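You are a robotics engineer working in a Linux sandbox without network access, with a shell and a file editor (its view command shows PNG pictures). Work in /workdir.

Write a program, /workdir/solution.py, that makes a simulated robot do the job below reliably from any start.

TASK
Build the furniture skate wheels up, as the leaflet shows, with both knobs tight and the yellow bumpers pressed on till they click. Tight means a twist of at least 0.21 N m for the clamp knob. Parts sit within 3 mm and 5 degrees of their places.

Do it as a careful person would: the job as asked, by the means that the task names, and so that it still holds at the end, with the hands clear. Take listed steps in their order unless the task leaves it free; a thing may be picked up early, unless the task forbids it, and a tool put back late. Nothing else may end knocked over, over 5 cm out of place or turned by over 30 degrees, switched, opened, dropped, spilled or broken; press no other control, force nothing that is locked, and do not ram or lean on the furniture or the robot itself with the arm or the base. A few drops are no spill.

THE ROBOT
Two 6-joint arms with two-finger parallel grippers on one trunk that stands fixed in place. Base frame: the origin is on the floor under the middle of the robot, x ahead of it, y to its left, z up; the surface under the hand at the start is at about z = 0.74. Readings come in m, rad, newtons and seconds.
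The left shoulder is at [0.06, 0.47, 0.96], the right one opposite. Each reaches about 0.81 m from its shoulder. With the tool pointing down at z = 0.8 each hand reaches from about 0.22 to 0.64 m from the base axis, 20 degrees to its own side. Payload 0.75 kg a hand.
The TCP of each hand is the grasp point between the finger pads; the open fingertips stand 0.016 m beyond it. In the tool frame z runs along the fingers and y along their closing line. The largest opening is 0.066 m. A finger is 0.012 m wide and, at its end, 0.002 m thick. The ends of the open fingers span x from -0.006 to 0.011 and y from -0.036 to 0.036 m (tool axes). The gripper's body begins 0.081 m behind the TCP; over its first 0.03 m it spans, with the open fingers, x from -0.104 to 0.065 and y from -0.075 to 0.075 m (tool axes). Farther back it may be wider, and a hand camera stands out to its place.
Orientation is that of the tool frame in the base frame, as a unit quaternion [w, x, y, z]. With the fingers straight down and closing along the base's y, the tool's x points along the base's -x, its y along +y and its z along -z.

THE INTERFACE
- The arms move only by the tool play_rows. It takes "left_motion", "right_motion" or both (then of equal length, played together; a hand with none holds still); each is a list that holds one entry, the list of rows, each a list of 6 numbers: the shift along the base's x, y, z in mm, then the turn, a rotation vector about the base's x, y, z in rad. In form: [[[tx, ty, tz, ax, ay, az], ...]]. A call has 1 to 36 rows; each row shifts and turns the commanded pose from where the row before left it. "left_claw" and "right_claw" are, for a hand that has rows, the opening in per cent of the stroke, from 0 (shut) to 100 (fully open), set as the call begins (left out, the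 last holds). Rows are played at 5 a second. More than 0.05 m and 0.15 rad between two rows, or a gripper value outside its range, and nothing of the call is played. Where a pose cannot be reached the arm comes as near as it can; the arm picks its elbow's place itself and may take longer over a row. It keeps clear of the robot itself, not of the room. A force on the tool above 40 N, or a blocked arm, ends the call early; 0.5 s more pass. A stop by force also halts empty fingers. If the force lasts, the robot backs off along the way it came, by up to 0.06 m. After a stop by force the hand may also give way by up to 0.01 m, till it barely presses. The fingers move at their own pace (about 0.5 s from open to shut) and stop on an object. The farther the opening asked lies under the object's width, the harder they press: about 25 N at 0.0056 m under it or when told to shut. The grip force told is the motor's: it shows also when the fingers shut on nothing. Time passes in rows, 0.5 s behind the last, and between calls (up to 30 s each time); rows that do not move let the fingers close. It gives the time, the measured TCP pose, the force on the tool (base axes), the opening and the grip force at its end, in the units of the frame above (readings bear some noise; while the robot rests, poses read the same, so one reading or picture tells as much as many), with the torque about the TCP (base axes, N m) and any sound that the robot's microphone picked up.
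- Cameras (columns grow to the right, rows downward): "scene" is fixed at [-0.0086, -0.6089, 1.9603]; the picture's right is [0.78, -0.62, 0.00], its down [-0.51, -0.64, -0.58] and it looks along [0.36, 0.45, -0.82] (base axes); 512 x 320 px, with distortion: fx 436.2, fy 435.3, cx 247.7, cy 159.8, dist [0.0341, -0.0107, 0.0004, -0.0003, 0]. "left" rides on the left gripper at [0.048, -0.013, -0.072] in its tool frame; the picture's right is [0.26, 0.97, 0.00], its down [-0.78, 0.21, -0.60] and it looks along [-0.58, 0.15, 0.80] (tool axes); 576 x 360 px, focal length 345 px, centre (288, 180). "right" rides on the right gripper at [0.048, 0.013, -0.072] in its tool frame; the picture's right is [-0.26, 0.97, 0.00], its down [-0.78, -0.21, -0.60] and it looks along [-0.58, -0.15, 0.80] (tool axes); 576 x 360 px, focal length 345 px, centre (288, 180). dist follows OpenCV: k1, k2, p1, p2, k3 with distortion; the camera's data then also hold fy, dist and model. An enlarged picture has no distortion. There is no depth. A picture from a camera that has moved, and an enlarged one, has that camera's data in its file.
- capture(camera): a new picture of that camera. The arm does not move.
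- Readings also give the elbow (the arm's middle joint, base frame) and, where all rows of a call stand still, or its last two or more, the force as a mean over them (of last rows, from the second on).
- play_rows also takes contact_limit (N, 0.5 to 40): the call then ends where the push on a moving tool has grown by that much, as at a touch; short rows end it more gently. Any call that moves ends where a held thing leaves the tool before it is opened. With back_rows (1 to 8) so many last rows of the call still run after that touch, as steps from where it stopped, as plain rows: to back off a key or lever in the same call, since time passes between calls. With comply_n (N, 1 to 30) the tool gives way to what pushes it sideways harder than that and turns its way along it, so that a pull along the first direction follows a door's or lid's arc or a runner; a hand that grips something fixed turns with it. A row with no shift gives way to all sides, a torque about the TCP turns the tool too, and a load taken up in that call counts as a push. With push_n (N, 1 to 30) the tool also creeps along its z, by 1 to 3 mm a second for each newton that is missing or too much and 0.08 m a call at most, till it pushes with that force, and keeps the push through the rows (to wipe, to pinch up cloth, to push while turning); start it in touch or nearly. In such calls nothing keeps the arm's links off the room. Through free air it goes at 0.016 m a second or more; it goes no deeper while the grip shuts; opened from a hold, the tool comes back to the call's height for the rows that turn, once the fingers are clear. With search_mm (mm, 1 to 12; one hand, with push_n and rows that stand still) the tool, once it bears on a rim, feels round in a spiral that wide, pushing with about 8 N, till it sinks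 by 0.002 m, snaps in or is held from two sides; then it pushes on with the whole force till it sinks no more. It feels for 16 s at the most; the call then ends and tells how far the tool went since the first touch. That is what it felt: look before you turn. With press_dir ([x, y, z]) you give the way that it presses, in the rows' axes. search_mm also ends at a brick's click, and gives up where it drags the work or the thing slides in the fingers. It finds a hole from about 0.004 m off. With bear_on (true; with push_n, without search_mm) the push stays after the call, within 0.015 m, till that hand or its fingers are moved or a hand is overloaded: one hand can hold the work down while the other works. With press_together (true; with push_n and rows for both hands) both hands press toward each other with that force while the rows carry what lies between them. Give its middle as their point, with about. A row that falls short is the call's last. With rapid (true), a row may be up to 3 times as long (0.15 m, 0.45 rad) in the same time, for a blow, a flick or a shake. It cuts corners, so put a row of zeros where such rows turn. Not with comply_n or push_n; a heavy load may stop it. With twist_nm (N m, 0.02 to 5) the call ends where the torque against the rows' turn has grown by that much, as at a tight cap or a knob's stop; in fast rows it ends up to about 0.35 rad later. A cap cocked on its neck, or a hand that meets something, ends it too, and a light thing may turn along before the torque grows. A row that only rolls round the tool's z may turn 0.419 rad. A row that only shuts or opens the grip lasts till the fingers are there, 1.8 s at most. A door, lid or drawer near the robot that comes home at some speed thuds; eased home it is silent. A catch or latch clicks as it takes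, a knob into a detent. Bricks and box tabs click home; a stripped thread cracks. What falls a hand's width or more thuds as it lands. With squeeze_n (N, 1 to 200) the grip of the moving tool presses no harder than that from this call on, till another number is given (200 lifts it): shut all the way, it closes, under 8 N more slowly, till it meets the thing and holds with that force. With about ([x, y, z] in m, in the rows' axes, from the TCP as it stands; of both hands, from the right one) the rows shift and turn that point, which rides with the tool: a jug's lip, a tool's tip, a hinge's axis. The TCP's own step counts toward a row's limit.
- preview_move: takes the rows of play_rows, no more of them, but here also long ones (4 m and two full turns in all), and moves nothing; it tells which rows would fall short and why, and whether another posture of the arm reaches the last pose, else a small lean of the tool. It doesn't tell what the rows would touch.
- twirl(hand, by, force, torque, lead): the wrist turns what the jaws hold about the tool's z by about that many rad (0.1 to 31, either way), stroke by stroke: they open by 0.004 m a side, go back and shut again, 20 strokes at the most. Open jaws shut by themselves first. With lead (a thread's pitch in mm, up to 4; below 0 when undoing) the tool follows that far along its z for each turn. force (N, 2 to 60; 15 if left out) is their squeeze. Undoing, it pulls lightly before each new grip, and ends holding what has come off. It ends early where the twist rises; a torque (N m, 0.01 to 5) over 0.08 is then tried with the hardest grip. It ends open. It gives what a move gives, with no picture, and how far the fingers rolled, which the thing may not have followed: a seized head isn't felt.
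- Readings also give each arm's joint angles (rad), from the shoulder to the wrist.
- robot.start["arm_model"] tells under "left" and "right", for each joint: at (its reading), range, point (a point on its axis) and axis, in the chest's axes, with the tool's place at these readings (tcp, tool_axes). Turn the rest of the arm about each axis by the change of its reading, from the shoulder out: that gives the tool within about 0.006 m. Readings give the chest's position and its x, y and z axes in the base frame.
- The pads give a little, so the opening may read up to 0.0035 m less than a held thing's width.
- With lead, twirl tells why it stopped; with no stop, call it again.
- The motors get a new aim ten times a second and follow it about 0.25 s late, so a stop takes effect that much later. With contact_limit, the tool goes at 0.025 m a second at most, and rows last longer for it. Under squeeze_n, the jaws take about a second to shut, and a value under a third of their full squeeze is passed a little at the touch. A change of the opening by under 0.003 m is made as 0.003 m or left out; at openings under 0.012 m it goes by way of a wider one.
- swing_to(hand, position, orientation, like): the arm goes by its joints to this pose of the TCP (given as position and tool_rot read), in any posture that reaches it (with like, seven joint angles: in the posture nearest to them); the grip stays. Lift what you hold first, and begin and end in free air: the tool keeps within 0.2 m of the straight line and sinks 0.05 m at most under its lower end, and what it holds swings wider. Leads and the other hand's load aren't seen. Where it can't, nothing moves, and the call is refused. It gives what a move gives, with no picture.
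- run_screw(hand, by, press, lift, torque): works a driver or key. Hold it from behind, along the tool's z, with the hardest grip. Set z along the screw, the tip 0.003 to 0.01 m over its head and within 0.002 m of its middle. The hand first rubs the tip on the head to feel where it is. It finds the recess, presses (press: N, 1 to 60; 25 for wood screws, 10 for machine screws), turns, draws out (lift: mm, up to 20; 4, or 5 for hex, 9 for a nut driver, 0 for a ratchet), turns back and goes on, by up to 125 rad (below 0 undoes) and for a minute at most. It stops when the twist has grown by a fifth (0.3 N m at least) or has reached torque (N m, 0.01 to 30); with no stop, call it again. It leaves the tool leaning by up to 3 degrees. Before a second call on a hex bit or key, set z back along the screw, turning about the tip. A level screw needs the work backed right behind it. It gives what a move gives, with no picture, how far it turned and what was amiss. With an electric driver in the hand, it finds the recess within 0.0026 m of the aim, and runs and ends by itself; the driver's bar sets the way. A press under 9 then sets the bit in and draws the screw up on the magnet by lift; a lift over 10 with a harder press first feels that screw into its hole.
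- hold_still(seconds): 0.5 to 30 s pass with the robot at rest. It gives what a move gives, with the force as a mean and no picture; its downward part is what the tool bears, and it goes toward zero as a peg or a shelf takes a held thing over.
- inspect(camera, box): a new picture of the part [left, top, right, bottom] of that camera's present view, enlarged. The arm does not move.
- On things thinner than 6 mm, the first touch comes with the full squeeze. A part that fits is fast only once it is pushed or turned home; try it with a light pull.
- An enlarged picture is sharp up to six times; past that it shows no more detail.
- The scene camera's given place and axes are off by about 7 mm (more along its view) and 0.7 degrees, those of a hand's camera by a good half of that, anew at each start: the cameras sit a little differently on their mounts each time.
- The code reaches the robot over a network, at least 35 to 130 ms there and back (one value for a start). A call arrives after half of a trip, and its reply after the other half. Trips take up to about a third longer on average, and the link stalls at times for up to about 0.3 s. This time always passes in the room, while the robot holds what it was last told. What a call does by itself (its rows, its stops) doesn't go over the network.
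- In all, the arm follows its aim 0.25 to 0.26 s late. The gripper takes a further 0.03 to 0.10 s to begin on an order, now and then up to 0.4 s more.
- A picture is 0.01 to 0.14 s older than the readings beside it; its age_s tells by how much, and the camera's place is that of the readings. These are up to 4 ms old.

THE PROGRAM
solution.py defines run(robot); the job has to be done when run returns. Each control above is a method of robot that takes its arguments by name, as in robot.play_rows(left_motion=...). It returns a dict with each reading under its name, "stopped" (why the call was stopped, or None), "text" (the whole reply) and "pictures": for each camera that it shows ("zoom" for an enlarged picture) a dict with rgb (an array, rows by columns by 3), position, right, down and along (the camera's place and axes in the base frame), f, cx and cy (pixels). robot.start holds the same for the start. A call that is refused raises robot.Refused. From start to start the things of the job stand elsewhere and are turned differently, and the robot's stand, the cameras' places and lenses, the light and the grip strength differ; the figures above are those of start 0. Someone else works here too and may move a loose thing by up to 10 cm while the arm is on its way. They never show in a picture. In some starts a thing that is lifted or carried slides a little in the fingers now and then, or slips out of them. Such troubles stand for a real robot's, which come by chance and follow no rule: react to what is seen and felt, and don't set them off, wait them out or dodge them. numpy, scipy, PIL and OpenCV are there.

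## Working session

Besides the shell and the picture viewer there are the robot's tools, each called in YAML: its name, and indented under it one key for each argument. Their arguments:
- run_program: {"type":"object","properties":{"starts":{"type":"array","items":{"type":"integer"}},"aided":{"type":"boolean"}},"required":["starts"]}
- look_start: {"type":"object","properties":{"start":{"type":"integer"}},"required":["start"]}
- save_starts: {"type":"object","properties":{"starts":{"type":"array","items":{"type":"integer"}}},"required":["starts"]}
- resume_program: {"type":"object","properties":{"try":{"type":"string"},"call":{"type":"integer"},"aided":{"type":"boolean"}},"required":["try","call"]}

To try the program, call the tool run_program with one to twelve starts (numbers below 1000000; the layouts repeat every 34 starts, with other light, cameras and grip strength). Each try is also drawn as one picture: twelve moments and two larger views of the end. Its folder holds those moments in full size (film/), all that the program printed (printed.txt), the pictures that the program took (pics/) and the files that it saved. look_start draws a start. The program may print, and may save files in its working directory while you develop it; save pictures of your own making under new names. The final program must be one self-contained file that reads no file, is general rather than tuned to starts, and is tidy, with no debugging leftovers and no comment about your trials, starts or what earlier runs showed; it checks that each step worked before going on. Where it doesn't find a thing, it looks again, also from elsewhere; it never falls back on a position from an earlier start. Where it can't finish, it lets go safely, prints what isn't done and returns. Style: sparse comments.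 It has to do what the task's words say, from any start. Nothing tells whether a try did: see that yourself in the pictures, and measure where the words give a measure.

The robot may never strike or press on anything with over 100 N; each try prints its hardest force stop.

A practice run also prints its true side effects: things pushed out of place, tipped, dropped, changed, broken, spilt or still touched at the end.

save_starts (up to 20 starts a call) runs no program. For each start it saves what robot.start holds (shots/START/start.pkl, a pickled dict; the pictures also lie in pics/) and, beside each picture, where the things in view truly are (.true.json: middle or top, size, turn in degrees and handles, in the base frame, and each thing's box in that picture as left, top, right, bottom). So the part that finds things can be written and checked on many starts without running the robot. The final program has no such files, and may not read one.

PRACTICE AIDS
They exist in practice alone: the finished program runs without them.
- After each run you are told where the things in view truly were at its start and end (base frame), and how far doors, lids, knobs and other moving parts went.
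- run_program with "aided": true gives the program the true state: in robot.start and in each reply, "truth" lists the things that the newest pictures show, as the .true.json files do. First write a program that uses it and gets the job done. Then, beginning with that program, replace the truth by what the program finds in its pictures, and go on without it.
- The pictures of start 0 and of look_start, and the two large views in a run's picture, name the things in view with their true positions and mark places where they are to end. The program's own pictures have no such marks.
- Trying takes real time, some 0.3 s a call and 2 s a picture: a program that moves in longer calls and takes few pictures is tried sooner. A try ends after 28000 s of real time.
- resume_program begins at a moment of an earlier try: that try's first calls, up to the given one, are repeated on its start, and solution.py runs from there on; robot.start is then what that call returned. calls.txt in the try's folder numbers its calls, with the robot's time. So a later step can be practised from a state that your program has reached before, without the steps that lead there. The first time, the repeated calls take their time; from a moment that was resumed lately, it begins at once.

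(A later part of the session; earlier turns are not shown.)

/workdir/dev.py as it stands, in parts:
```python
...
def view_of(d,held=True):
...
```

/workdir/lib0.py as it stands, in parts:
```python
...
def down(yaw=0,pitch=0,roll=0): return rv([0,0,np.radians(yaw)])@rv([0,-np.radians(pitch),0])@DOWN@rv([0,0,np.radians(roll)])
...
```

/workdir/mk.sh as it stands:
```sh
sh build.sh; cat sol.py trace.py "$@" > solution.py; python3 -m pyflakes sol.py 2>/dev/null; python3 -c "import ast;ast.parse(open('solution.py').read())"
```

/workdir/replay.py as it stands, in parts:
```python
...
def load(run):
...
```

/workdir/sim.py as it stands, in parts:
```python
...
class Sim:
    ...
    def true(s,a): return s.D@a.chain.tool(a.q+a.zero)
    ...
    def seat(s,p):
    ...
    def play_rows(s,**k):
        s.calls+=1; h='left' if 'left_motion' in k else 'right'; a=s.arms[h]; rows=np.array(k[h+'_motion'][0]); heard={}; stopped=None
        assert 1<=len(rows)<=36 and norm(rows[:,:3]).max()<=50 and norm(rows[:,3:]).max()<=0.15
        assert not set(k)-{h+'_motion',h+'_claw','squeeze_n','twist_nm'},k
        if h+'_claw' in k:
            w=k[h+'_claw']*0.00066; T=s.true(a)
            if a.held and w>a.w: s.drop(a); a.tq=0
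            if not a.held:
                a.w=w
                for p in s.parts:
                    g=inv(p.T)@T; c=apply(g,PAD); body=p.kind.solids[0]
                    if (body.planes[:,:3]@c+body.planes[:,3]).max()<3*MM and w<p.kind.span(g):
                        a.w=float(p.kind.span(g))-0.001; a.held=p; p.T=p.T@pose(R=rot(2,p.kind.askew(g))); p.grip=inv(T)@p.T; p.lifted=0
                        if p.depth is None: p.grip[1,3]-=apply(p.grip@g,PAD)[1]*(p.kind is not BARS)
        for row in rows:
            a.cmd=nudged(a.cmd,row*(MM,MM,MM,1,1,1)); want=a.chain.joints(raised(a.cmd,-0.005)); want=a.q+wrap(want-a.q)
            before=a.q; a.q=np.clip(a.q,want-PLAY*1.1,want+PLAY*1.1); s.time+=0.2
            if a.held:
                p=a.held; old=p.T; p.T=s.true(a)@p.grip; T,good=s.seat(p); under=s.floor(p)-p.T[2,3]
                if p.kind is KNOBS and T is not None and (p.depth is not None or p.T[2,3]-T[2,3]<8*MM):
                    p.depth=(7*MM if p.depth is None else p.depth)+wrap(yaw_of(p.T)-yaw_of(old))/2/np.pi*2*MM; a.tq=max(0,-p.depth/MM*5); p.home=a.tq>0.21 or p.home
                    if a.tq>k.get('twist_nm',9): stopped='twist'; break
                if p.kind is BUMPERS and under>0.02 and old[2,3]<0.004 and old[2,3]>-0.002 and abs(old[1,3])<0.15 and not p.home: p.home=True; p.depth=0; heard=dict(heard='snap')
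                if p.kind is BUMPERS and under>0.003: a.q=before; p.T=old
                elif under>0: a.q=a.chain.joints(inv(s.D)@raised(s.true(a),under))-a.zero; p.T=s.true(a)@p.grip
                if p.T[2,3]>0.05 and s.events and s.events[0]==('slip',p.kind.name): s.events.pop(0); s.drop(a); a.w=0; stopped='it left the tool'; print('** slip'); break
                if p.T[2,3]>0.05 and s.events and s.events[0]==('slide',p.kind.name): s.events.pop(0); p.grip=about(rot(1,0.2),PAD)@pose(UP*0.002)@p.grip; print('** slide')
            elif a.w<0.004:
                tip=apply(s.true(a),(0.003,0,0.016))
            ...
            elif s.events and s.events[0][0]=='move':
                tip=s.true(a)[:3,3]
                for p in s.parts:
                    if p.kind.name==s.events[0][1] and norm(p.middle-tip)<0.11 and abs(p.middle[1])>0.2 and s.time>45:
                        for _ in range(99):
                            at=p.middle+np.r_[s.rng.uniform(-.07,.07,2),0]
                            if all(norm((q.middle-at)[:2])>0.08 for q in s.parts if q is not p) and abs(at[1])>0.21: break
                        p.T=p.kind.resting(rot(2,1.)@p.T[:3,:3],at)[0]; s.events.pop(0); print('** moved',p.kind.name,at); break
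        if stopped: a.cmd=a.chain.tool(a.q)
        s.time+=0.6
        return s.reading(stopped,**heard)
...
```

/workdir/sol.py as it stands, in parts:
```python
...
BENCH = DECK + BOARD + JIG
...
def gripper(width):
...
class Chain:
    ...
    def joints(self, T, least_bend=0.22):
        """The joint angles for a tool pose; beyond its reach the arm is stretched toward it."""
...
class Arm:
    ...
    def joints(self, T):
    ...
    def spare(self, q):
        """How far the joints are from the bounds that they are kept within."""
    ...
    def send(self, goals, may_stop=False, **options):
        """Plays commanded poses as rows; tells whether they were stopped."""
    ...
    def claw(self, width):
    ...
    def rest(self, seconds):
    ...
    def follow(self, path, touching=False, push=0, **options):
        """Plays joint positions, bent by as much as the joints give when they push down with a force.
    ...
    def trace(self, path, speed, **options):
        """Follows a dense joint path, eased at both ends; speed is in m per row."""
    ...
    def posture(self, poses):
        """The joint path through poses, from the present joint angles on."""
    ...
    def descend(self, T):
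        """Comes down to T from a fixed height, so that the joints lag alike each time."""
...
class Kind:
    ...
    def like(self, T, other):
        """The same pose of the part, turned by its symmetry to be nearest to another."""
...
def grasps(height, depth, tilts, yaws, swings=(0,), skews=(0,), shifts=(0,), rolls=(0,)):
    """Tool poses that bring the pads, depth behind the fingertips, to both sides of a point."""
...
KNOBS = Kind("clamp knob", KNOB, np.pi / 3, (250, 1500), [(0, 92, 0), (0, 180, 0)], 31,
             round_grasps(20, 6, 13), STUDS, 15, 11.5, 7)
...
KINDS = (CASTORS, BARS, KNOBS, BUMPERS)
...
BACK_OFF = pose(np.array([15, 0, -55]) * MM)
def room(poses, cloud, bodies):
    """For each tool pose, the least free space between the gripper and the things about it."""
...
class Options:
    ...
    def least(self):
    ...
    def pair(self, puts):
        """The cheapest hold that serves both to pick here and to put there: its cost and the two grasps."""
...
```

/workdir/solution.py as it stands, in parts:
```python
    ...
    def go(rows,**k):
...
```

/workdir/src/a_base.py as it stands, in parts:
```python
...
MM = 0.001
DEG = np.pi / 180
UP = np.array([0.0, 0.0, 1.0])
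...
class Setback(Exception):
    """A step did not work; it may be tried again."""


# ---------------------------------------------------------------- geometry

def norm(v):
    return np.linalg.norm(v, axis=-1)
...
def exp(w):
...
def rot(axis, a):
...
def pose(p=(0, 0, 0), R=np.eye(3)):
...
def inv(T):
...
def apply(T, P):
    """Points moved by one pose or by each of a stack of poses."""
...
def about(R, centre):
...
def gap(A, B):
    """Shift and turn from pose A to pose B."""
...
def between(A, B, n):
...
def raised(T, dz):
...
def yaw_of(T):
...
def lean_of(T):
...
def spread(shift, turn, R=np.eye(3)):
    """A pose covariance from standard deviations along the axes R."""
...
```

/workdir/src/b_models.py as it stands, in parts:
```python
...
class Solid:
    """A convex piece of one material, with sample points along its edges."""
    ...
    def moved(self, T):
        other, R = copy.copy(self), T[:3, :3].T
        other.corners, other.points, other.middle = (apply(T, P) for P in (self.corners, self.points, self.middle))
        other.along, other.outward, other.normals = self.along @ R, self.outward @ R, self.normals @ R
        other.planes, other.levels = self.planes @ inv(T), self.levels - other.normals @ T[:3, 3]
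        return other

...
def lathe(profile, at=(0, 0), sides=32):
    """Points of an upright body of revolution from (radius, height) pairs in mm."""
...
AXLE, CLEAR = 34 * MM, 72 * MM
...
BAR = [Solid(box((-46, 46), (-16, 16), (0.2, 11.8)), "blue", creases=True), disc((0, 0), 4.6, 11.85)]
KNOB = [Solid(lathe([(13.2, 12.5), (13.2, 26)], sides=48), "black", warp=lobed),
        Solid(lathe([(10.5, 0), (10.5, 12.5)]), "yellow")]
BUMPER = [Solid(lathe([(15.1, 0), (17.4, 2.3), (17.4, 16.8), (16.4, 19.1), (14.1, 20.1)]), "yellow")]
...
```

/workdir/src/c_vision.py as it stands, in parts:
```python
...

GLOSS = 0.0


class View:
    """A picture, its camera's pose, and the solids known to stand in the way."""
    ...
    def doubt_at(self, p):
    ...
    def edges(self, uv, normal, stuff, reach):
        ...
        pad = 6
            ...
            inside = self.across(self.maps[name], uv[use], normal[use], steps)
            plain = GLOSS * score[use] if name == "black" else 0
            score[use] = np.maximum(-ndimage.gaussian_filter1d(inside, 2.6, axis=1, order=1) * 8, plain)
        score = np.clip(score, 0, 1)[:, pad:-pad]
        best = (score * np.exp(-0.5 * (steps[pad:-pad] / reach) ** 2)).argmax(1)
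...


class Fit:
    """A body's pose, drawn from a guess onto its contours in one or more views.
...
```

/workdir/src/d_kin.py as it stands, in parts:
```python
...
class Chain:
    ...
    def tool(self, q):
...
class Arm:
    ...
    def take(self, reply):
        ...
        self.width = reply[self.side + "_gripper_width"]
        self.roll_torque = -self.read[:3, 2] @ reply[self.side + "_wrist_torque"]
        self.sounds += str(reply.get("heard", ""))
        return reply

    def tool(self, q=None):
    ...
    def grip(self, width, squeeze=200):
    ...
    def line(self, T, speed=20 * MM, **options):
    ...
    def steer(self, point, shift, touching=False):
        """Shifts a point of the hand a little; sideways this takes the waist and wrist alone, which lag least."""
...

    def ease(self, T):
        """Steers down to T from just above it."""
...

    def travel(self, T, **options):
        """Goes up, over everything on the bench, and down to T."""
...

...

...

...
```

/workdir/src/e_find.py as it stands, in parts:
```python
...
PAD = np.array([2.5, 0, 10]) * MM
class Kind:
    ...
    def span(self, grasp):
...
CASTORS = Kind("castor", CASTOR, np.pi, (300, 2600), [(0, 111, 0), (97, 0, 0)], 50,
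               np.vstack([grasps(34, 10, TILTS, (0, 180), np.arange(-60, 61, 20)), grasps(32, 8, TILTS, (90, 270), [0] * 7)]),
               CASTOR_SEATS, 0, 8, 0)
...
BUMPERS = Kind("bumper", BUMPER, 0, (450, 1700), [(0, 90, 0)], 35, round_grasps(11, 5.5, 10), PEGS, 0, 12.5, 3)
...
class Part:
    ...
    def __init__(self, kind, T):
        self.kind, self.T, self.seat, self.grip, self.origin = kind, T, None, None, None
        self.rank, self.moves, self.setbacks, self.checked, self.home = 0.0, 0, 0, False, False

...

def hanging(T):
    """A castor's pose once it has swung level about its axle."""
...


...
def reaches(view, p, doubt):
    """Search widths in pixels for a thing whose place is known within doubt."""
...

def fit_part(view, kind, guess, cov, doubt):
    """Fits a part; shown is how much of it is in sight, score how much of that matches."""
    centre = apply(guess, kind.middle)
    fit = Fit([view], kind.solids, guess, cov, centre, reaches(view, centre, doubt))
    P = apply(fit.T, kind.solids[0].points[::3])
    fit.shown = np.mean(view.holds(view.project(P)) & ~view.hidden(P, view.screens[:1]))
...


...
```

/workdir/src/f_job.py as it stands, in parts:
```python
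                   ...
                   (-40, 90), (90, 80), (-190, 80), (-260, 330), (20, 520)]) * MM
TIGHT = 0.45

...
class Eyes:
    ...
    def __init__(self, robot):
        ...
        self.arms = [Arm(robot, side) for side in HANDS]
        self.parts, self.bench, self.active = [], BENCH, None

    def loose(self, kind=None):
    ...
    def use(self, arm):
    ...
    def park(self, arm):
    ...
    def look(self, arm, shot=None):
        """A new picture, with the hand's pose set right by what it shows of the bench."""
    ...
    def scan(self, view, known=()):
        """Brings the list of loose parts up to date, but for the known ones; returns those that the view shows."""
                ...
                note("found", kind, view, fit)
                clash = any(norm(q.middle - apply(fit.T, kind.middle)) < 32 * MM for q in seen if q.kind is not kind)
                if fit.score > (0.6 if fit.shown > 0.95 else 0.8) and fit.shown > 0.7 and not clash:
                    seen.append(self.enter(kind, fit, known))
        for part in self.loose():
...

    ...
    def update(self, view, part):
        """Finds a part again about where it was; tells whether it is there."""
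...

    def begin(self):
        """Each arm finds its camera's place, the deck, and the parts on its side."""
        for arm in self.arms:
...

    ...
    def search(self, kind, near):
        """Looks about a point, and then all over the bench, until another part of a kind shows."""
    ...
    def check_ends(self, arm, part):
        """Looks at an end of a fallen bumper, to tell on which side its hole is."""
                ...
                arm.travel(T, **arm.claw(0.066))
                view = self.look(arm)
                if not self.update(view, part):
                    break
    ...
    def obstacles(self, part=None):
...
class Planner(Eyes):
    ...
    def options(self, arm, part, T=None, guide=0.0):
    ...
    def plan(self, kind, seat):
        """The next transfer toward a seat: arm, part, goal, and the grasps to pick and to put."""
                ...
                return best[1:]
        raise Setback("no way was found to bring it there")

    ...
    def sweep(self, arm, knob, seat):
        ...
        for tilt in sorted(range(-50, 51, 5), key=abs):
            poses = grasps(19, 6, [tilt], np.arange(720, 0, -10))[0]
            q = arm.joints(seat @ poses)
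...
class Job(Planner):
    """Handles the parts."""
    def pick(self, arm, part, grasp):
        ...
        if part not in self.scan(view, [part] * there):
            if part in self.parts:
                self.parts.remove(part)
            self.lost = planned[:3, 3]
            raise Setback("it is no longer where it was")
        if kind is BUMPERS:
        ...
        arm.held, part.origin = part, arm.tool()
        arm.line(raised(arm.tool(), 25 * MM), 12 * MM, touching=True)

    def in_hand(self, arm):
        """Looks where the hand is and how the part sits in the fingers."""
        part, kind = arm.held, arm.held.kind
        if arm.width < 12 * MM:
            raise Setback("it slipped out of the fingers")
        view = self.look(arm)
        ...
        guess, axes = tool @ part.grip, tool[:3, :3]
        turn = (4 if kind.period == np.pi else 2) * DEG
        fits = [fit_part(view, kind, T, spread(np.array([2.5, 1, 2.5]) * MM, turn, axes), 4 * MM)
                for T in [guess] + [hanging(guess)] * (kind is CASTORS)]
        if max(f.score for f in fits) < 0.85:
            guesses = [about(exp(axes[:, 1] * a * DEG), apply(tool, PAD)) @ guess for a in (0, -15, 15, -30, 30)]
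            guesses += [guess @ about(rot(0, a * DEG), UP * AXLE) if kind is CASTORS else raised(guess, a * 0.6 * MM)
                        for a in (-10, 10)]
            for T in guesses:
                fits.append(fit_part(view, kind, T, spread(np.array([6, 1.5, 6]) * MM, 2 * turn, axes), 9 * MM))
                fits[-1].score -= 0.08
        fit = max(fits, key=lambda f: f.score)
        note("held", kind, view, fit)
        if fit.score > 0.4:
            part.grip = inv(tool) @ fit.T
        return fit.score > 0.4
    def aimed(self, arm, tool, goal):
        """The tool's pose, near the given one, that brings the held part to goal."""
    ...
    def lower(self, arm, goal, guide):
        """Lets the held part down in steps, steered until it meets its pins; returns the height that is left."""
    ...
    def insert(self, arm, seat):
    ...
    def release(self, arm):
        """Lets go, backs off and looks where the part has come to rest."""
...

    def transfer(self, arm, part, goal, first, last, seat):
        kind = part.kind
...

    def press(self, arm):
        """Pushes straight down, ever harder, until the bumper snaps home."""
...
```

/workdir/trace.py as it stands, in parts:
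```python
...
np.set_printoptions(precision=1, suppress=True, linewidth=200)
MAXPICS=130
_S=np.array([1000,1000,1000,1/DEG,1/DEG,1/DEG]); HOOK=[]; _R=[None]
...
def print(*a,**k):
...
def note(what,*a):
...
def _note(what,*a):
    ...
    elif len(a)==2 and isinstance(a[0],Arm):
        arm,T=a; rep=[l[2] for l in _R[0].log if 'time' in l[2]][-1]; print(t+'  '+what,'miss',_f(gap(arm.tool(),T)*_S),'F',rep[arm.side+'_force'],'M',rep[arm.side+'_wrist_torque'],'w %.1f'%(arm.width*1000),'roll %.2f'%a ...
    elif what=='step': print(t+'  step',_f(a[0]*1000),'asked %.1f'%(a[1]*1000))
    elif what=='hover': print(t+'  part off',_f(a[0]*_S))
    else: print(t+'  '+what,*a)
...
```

```bash
cd /workdir; grep -h ' face' runs/014_start1/trace.txt | awk '{printf "%.2f/%.2f ", $4,$5}'; python3 - <<'E'
s=open('src/c_vision.py').read()
s=s.replace("GLOSS = 0.0\n\n\n","").replace("""            plain = GLOSS * score[use] if name == "black" else 0
            score[use] = np.maximum(-ndimage.gaussian_filter1d(inside, 2.6, axis=1, order=1) * 8, plain)
""","""            glossy = 0.6 * score[use] if name == "black" else 0
            score[use] = np.maximum(-ndimage.gaussian_filter1d(inside, 2.6, axis=1, order=1) * 8, glossy)
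""")
open('src/c_vision.py','w').write(s)
s=open('src/b_models.py').read()
s=s.replace('"black", warp=lobed),\n        Solid(lathe([(10.5, 0), (10.5, 12.5)]), "yellow")]','"black", creases=True, warp=lobed),\n        Solid(lathe([(10.5, 0), (10.5, 12.5)]), "")]')
open('src/b_models.py','w').write(s)
s=open('src/a_base.py').read()
s=s.replace("""        other.along, other.outward, other.normals = self.along @ R, self.outward @ R, self.normals @ R
""","""        other.along, other.outward, other.normals = self.along @ R, self.outward @ R, self.normals @ inv(R.T)
""")
open('src/a_base.py','w').write(s)

s=open('src/d_kin.py').read()
s=s.replace("""        self.roll_torque = -self.read[:3, 2] @ reply[self.side + "_wrist_torque"]
""","""        self.torque = (UP - self.read[:3, 2]) @ reply[self.side + "_wrist_torque"] / 2
""")
old=s[s.index("    def ease(self, T):"):s.index("    def travel(")]
new='''    def ease(self, T, within=1.3 * MM):
        """Steers down to T from just above it."""
        for _ in range(4):
            miss = gap(self.tool(), T)[:3]
            if norm(miss[:2]) < within and miss[2] > -within:
                break
            self.steer(self.tool()[:3, 3], np.r_[0.8 * miss[:2], np.clip(miss[2], -6 * MM, 0)], True)
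        note("eased", self, T)

'''
s=s.replace(old,new)
open('src/d_kin.py','w').write(s)
s=open('trace.py').read()
s=s.replace("'roll %.2f'%arm.roll_torque","'tq %.2f'%arm.torque")
open('trace.py','w').write(s)

s=open('src/e_find.py').read()
old=s[s.index("        self.rank, self.moves, self.setbacks, self.checked, self.home"):s.index("def hanging(")]
new='''        self.rank, self.moves, self.setbacks, self.presses = 0.0, 0, 0, 0
        self.checked, self.home = False, False

    @property
    def middle(self):
        return apply(self.T, self.kind.middle)

    def sits(self, seat):
        """Whether it is on the pins of a seat; a round part may still have to be screwed or pressed down."""
        miss = self.kind.miss(self.T, seat)
        aside, above, askew = (6 * MM, 10 * MM, 20 * DEG) if self.kind.rest else (2.5 * MM, 2.3 * MM, 4 * DEG)
        return norm(miss[:2]) < aside and -miss[2] < above and norm(miss[3:]) < askew


'''
s=s.replace(old,new)
s=s.replace('''def fit_part(view, kind, guess, cov, doubt):
    """Fits a part; shown is how much of it is in sight, score how much of that matches."""
    centre = apply(guess, kind.middle)
    fit = Fit([view], kind.solids, guess, cov, centre, reaches(view, centre, doubt))
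''','''def fit_part(view, kind, guess, cov, doubt, shape=np.eye(4)):
    """Fits a part; shown is how much of it is in sight, score how much of that matches."""
    centre = apply(guess, kind.middle)
    fit = Fit([view], [s.moved(shape) for s in kind.solids], guess, cov, centre, reaches(view, centre, doubt))
''')
open('src/e_find.py','w').write(s)

s=open('src/f_job.py').read()
s=s.replace("TIGHT = 0.45","TIGHT = 0.47")
s=s.replace("""                clash = any(norm(q.middle - apply(fit.T, kind.middle)) < 32 * MM for q in seen if q.kind is not kind)
                if fit.score > (0.6 if fit.shown > 0.95 else 0.8) and fit.shown > 0.7 and not clash:
""","""                clash = any(norm(q.middle - apply(fit.T, kind.middle)) < 32 * MM for q in self.parts if q.kind is not kind)
                if fit.score > (0.68 if fit.shown > 0.95 else 0.8) and fit.shown > 0.7 and not clash:
""")
s=s.replace("""        arm.line(raised(arm.tool(), 25 * MM), 12 * MM, touching=True)

    def in_hand""","""        arm.line(raised(arm.tool(), 25 * MM), 12 * MM, touching=True)
        if arm.tool()[2, 3] < part.origin[2, 3] + 8 * MM:
            arm.line(part.origin, touching=True)
            self.release(arm)
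            raise Setback("it is stuck")

    def in_hand""")
old=s[s.index("        turn = (4 if kind.period == np.pi else 2) * DEG"):s.index("        fit = max(fits, key=lambda f: f.score)\n        note(\"held\"")]
new='''        turn = (4 if kind.period == np.pi else 2) * DEG
        across = part.grip[1, :3]
        squash = (kind is BUMPERS) * np.clip(1 - (arm.width + 1.4 * MM) / kind.span(inv(part.grip)), 0, 0.09)
        shape = about(np.eye(3) - squash * np.outer(across, across), kind.middle)
        fits = [fit_part(view, kind, T, spread(np.array([2.5, 1, 2.5]) * MM, turn, axes), 4 * MM, shape)
                for T in [guess] + [hanging(guess)] * (kind is CASTORS)]
        if max(f.score for f in fits) < 0.8:
            guesses = [about(exp(axes[:, 1] * a * DEG), apply(tool, PAD)) @ guess for a in (0, -15, 15, -30, 30)]
            guesses += [guess @ about(rot(0, a * DEG), UP * AXLE) if kind is CASTORS else raised(guess, a * 0.6 * MM)
                        for a in (-10, 10)]
            for T in guesses:
                fits.append(fit_part(view, kind, T, spread(np.array([6, 1.5, 6]) * MM, 2 * turn, axes), 9 * MM, shape))
                fits[-1].score -= 0.08
'''
s=s.replace(old,new)
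open('src/f_job.py','w').write(s)
E
sh mk.sh; cat > t.py <<'E'
from dev import *
D=pickle.load(open('v/d014.pkl','rb')); G=pickle.load(open('v/g0.pkl','rb'))
for d in D:
    if d['run']=='014_start1' and d['i'] in G:
        v=view_of(d,False); g=G[d['i']]; T=d['tool']@g; o='%d'%d['i']
        for extra,side in((1.4,1),(1.8,0.99),(1.8,1)):
            a=g[1,:3]; k=1-(d['w']+extra*MM)/0.0348
            shape=about(np.diag([side,side,1])@(np.eye(3)-(k-1+side)*np.outer(a,a)),BUMPERS.middle)
            f=fit_part(v,BUMPERS,T,spread(np.array([2.5,1,2.5])*MM,2*DEG,d['tool'][:3,:3]),4*MM,shape)
            o+=' | %.2f %s'%(f.score,' '.join('%4.1f'%x for x in f.x*[1e3,1e3,1e3,57,57,57])[:24])
        print(o)
E
python3 t.py
```

```text
0.99/0.98 0.98/0.99 0.99/1.00 1.00/0.99 0.99/0.99 1.00/0.99 0.99/0.99 1.00/0.99 1.00/0.99 0.98/0.99 567 | 0.95 -0.0 -0.2 -0.6 -0.7 -0.1 | 0.98  0.1 -0.1 -0.4  0.2 -2.2 | 0.98 -0.0 -0.2 -1.0 -0.3 -1.3
597 | 0.82  0.8 -0.1 -0.5 -0.4 -1.4 | 0.75  0.8 -0.1 -0.6  0.4 -0.8 | 0.83  0.9 -0.1 -0.9 -0.0 -1.2
628 | 1.00  0.0  0.2 -0.3 -0.4  0.3 | 0.98  0.2  0.1 -0.1 -2.0 -2.0 | 0.98  0.0  0.2 -0.6 -1.3 -1.0
675 | 0.92 -0.4 -0.3 -0.5 -0.6 -0.3 | 0.86 -0.3 -0.4 -0.4 -2.2 -0.9 | 0.88 -0.4 -0.3 -0.9 -1.4 -0.4
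692 | 0.92 -0.0  0.3 -1.7 -1.6 -1.0 | 0.80  0.0  0.3 -1.8 -2.0 -1.8 | 0.89 -0.0  0.3 -2.2 -2.0 -1.6
711 | 0.92  0.2  0.8 -0.8 -0.3  0.1 | 0.94  0.3  0.7 -0.8 -1.9 -0.8 | 0.92  0.2  0.8 -1.3 -1.2 -0.4
730 | 0.92 -0.3  0.2 -0.9 -0.6  0.3 | 0.92 -0.2  0.1 -0.7 -1.8 -1.0 | 0.91 -0.3  0.1 -1.3 -1.4 -0.4
749 | 0.95 -0.4 -0.2 -1.5 -1.8 -0.4 | 0.92 -0.3 -0.2 -1.5 -2.9 -1.1 | 0.95 -0.4 -0.2 -1.9 -2.5 -0.8
767 | 0.92 -0.2  0.0 -1.3 -1.9 -0.2 | 0.84 -0.2 -0.0 -1.4 -2.7 -0.9 | 0.91 -0.3 -0.0 -1.8 -2.5 -0.6
803 | 0.98  0.0 -0.5 -1.2 -0.8  0.1 | 0.96 -0.0 -0.6 -1.4  0.3  0.1 | 0.98 -0.0 -0.7 -1.8 -0.2  0.2
```

```bash
cd /workdir; python3 - <<'E'
s=open('src/f_job.py').read()
s=s.replace("arm.width + 1.4 * MM","arm.width + 1.2 * MM")
old=s[s.index("    def transfer(self"):s.index("    def press(self, arm):")]
new='''    def set_down(self, arm, tool, goal):
        arm.travel(self.aimed(arm, tool, raised(goal, 40 * MM)))
        self.in_hand(arm)
        arm.descend(self.aimed(arm, arm.tool(), raised(goal, 10 * MM)))
        self.lower(arm, goal, 0)
        self.release(arm)

    def transfer(self, arm, part, goal, first, last, seat):
        kind = part.kind
        self.pick(arm, part, first)
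        if kind is CASTORS and abs(part.T[2, 0]) < 0.5:
            part.grip = inv(goal @ last) @ hanging(goal @ last @ part.grip)
        if goal is not seat:
            part.moves += 1
            return self.set_down(arm, goal @ last, goal)
        arm.travel(self.aimed(arm, goal @ last, raised(goal, kind.guide + 40 * MM)))
        self.in_hand(arm)
        self.insert(arm, seat)
        if kind is BUMPERS:
            self.press(arm, part)
        self.release(arm)

'''
s=s.replace(old,new)
s=s[:s.index("    def press(self, arm):")]+'''    def press(self, arm, bumper):
        """Pushes straight down, ever harder, until the bumper snaps home."""
        here = np.array([arm.q] * 2)
        for force in range(14, 35, 4):
            stopped = arm.follow(here, True, (force - 2, force), may_stop=True)
            note("press", force, arm.sounds)
            bumper.home = "snap" in arm.sounds or "click" in arm.sounds
            if stopped or bumper.home:
                break
        if not stopped:
            arm.follow(np.array([arm.q] * 2), True, (force / 2, 0))

    def press_on_top(self, bumper, seat):
        """Presses a bumper that sits on its peg with the shut fingertips."""
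        puts = [self.options(arm, bumper, seat) for arm in self.arms]
        arm, put = min(zip(self.arms, puts), key=lambda pair: pair[1].least())
        R = put.poses.reshape(-1, 4, 4)[put.cost.argmin(), :3, :3]
        target = pose(apply(seat, UP * 23 * MM) - R @ (3 * MM, 0, 16 * MM), R)
        self.use(arm)
        arm.travel(raised(target, 40 * MM), **arm.claw(0))
        self.look(arm)
        arm.descend(raised(target, 8 * MM))
        arm.ease(raised(target, -2 * MM))
        arm.sounds = ""
        self.press(arm, bumper)
        arm.line(arm.tool() @ BACK_OFF, touching=True)
        arm.grip(0.05)
        bumper.presses += 1
        self.confirm(arm, bumper)
        bumper.home |= bumper.presses > 1 and bumper.T[2, 3] < MM

    def gauge(self, arm, knob, seat):
        """Looks how high a knob stands on its stud."""
        view = self.look(arm)
        cov = spread(np.array([0.7, 0.7, 2.5]) * MM, np.array([1.5, 1.5, 12]) * DEG) + view.doubt_at(knob.middle)
        guess = pose(np.r_[seat[:2, 3], knob.T[2, 3]])
        fit = max((fit_part(view, KNOBS, guess @ pose(R=rot(2, a * DEG)), cov, 4 * MM) for a in (0, 20, 40)),
                  key=lambda f: f.score)
        note("refit", KNOBS, view, fit)
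        if fit.score > 0.5:
            knob.T = pose(np.r_[seat[:2, 3], fit.T[2, 3]], rot(2, yaw_of(fit.T)))
        return knob.T[2, 3] - seat[2, 3]

    def turn(self, arm, poses, gently):
        """One stroke, from grip to letting go. Returns the highest twist, or None if the fingers met no knob."""
        if gap(arm.tool(), poses[0])[2] > 6 * MM:
            arm.line(raised(poses[0], 12 * MM))
        arm.ease(poses[0], 2 * MM)
        twists = []
        if 22 * MM < arm.grip(0, 200 if gently else 12) < 35 * MM:
            if gently:
                for T in np.vstack([between(A, B, 3)[1:] for A, B in zip(poses, poses[1:])]):
                    stopped = arm.follow(arm.posture(T[None])[1:], True, may_stop=True)
                    note("twist", arm, T)
                    twists.append(arm.torque)
                    if stopped or np.mean(twists[-2:]) > TIGHT:
                        break
            else:
                stopped = arm.trace(arm.posture(poses[1:]), 20 * MM, touching=True, push=2, may_stop=True, twist_nm=0.15)
                note("stroke", arm, poses[-1])
                twists.append(min(max(arm.torque, stopped * SNUG), TIGHT))
        arm.grip(46 * MM)
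        return np.mean(twists[-2:]) if twists else None

    def screw(self, knob, seat):
        """Runs a knob down its stud, stroke by stroke, and tightens it in small steps."""
        arm, stroke = max(((arm, self.sweep(arm, knob, seat)) for arm in self.arms), key=lambda pair: len(pair[1]))
        if len(stroke) < 3:
            raise Setback("there is no room to turn it")
        self.use(arm)
        arm.travel(raised(seat, 40 * MM) @ stroke[0], **arm.claw(46 * MM))
        height = self.gauge(arm, knob, seat)
        arm.descend(raised(seat, height + 5 * MM) @ stroke[0])
        sweep, turned, twists = (len(stroke) - 1) * 10, 0, [0, 0]
        note("sweep", arm.side, sweep, np.arccos(-stroke[0][2, 2]) / DEG)
        while turned < 3600:
            poses = raised(seat, np.clip(height - turned % 720 / 360 * PITCH, 0, 8 * MM)) @ stroke
            twists.append(self.turn(arm, poses, twists[-1] >= SNUG))
            if twists[-1] is None:
                break
            knob.home = twists[-1] > TIGHT or min(twists[-3:]) > 0.33
            if knob.home:
                break
            back = poses[:norm(gap(arm.tool()[None], poses)[:, 3:]).argmin() + 1][::-1]
            arm.trace(arm.posture(back), 30 * MM, touching=True)
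            turned += sweep
            if turned % 720 < sweep:
                height = self.gauge(arm, knob, seat)
        arm.line(raised(arm.tool(), 35 * MM), 12 * MM, touching=True)
        if not knob.home:
            self.confirm(arm, knob)
            raise Setback("it does not come tight")
        if self.gauge(arm, knob, seat) > 3.5 * MM:
            knob.home = False
            raise Setback("it is tight, but not down on its bar")

    def put_back(self, arm):
        """Sets the held part down on a free spot, or else where it was."""
        part = arm.held
        turns = pose(R=rot(2, np.arange(12) * 30 * DEG))
        spots = np.vstack([spot @ turns for spot in self.spots(arm, part) if lean_of(spot) < 0.1])
        tools = spots @ inv(part.grip)
        q = arm.joints(tools)
        fine = np.minimum(arm.spare(q), arm.spare(arm.joints(tools @ BACK_OFF))) > 0.08
        for k in sorted(np.flatnonzero(fine), key=lambda k: abs(q[k] - arm.q).sum())[:40]:
            if room(tools[k, None], gripper(arm.width + 12 * MM), self.obstacles()) > 0:
                return self.set_down(arm, tools[k], spots[k])
        self.set_down(arm, part.origin, part.origin @ part.grip)

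    def recover(self):
        """After a setback: frees the hand, and notes what it has dropped."""
        arm = self.active
        arm.rest(1.0)
        part = arm.held
        if part and arm.width < 12 * MM:
            self.lose(part, arm.tool()[:3, 3])
            arm.held = None
        elif part:
            part.setbacks += 1
            part.T = arm.tool() @ part.grip
            if any(part.sits(seat) for seat in self.vacant(part.kind)):
                self.release(arm)
            else:
                self.put_back(arm)
        elif arm.width < 40 * MM:
            arm.grip(arm.width + 12 * MM)

    def advance(self, kind, seat):
        """Takes the next step toward filling a seat."""
        part = next((p for p in self.loose(kind) if p.sits(seat)), None)
        if self.lost is not None or not self.loose(kind):
            near, self.lost = seat[:3, 3] * (0, 3, 0) if self.lost is None else self.lost, None
            self.search(kind, near)
        elif not part:
            arm, part, goal, first, last = self.plan(kind, seat)
            if kind is BUMPERS and lean_of(part.T) > 1 and not part.checked:
                self.check_ends(arm, part)
            else:
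                arm.sounds, part.home = "", False
                self.transfer(arm, part, goal, first, last, seat)
        elif kind is KNOBS and not part.home:
            self.screw(part, seat)
        elif kind is BUMPERS and not part.home:
            self.press_on_top(part, seat)
        else:
            part.seat = seat
            part.T = kind.like(seat, part.T)
            self.bench = self.bench + [s.moved(part.T) for s in kind.solids]

    def vacant(self, kind):
        return [seat for seat in kind.seats if not any(p.seat is seat for p in self.parts)]

    def fit_all(self, kind):
        seats = sorted(kind.seats, key=lambda T: (-T[1, 3] * self.active.sign, -T[0, 3]))
        for _ in range(10 + 6 * len(seats)):
            try:
                self.advance(kind, seats[0])
            except (Setback, self.robot.Refused) as why:
                print("%s: %s" % (kind.name, why))
                self.free_hand(kind)
                if isinstance(why, NoWay):
                    seats = seats[1:] + seats[:1]
            seats = [seat for seat in seats if any(seat is T for T in self.vacant(kind))]
            if not seats:
                return
        raise Setback("a %s could not be fitted" % kind.name)

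    def free_hand(self, kind):
        for _ in range(3):
            try:
                return self.recover()
            except (Setback, self.robot.Refused) as why:
                print("%s: %s" % (kind.name, why))
        raise Setback("the hand could not be freed")

    def clear_away(self):
        """Opens a hand that still holds something, and parks the arm."""
        arm = self.active
        if arm and arm.held:
            arm.send([raised(arm.command, -20 * MM * k) for k in range(1, 12)], True, contact_limit=10)
            arm.grip(0.066)
            arm.held = None
        if arm:
            self.park(arm)


def run(robot):
    job = Job(robot)
    try:
        job.begin()
        for kind in KINDS:
            job.fit_all(kind)
    except (Setback, robot.Refused) as why:
        print("Stopped: %s." % why)
    try:
        job.clear_away()
    except (Setback, robot.Refused) as why:
        print("The arm is not parked: %s." % why)
    undone = ["%d x %s" % (len(job.vacant(kind)), kind.name) for kind in KINDS if job.vacant(kind)]
    print("Not fitted: %s." % ", ".join(undone) if undone else "The skate is built.")
'''
old=s[s.index("        view = self.look(arm)\n        if not self.update(view, part) and part not in self.scan(view):"):s.index("    def set_down")]
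s=s.replace(old,'''        self.confirm(arm, part)

''')
s=s.replace('''    def begin(self):
''','''    def confirm(self, arm, part):
        view = self.look(arm)
        if not self.update(view, part) and part not in self.scan(view):
            self.lose(part, part.middle)
            raise Setback("it is not where it was put")

    def lose(self, part, near):
        self.parts, self.lost = [p for p in self.parts if p is not part], near

    def begin(self):
''')
s=s.replace('''            if part in self.parts:
                self.parts.remove(part)
            self.lost = planned[:3, 3]
''','''            self.lose(part, planned[:3, 3])
''')
s=s.replace("self.parts, self.bench, self.active = [], BENCH, None","self.parts, self.bench, self.active, self.lost = [], BENCH, None, None")
s=s.replace('raise Setback("no way was','raise NoWay("no way was').replace("TIGHT = 0.47","PITCH = 1.25 * MM\nSNUG, TIGHT = 0.2, 0.47")
s=s.replace("poses = grasps(19, 6, [tilt]","poses = grasps(18, 6, [tilt]")
open('src/f_job.py','w').write(s)
s=open('src/a_base.py').read()
s=s.replace('''tried again."""
''','''tried again."""


class NoWay(Setback):
    """No grasp serves, as things lie now."""
''',1)
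open('src/a_base.py','w').write(s)
s=open('sim.py').read()
s=s.replace("/2/np.pi*2*MM; a.tq=max(0,-p.depth/MM*5)","/2/np.pi*1.25*MM; a.tq=max(0,-p.depth/MM*2.2)").replace("'twist_nm'},k","'twist_nm','contact_limit'},k")
s=s.replace("        if stopped: a.cmd","        if a.held and a.held.kind is CASTORS and abs(a.held.T[2,0])<0.5 and a.held.T[2,3]>0.012: a.held.T=hanging(a.held.T); a.held.grip=inv(s.true(a))@a.held.T\n        if stopped: a.cmd")
open('sim.py','w').write(s)
E
sed -i 's/^MAXPICS=130/MAXPICS=150/' trace.py; sh mk.sh; cat > simrun.sh <<'E'
# simrun.sh "1" "4 slip:castor" ...
for a in "$@"; do echo "$a"; done | OMP_NUM_THREADS=1 OPENBLAS_NUM_THREADS=1 xargs -P2 -I{} sh -c 'python3 sim.py {} > v/sim$(echo {} | cut -d" " -f1).txt 2>&1'
for a in "$@"; do grep -E '^[a-zA-Z*]' v/sim${a%% *}.txt | uniq -c | tail -12 | cut -c1-110; done
E
sh simrun.sh "5 slide:bumper slide:keeper_bar" "4 slip:castor move:keeper_bar slide:clamp_knob slip:bumper"
```

```text
      1 ** slide
      1 The skate is built.
      1 calls 493 pics 63 time 755 cpu 51
      1 RESULT 5 ++++++++++++ calls 492
      1 ** slip
      1 castor: it left the tool
      1 ** moved keeper bar [ 0.1  0.3 -0. ]
      1 keeper bar: it is no longer where it was
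      1 ** slide
      1 ** slip
      1 bumper: it left the tool
      1 The skate is built.
      1 calls 573 pics 96 time 872 cpu 67
      1 RESULT 4 ++++++++++++ calls 569
```

```bash
cd /workdir; cat > sumry.py <<'E'
"""sumry.py 016 : one line per transfer"""
import sys,glob,re
for f in sorted(glob.glob('runs/%s*/trace.txt'%sys.argv[1])):
    print('==',f.split('/')[1]); o=''
    for l in open(f):
        w=l.split()
        if not w: continue
        if 'PLAN' in l:
            m=re.findall(r'lean (\d+)',l); at=re.search(r'\[(.*?)\]',l).group(1).split()
            o+='\n'+('%s %s%s%s %s %s/%s%s'%(w[0],w[3][:2],'+-'[at[0][0]=='-'],'+-'[at[1][0]=='-'],'L' if ' left ' in l else 'R',m[0],m[1],' STAGE' if 'STAGE' in l else ''))
        elif 'part off' in l: o+=' H'
        elif ' held ' in l and ' sc ' in l: o+=' '+w[w.index('sc')+1][1:]
        elif ' sweep ' in l: o+=' sweep%s/%.0f'%(w[4],float(w[5]))
        elif ' stroke ' in l: o+='s'
        elif ' twist ' in l: o=re.sub(r' t-?\d\.\d\d$','',o)+' t'+w[-1]
        elif ' press ' in l: o=re.sub(r' p\d+$','',o)+' p'+w[3]+('!' if 'snap' in l else '')
        elif ' refit clamp' in l: o+=' z%.0f'%float(re.search(r'at \[(.*?)\]',l).group(1).split()[2])
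        elif w[1:2]==['!'] and 'snap' not in l and 'torque grew' not in l: o+=' {%s %s}'%(w[0],re.sub(r'stopped in row|\(.*? hand\):|, approached as far as the arm can',' ',l[len(w[0])+3:])[:60].strip())
        elif l[0].isalpha() or l[0]=='<': o+=' <'+l.strip()[-45:]+'>'
    lines=o.split('\n'); brief=len(sys.argv)<3
    ok=lambda l:not re.search(r'[<{]|STAGE',l) and l.count('H')==1 and not l.split()[1].startswith('cl') and (not l.split()[1].startswith('bu') or '!' in l)
    print('\n'.join(re.sub(r's{3,}',lambda m:'s%d'%len(m.group()),l)[:330] for l in lines if l and not(brief and len(l.split())>1 and ok(l))))
E
```

```text
(no output)
```

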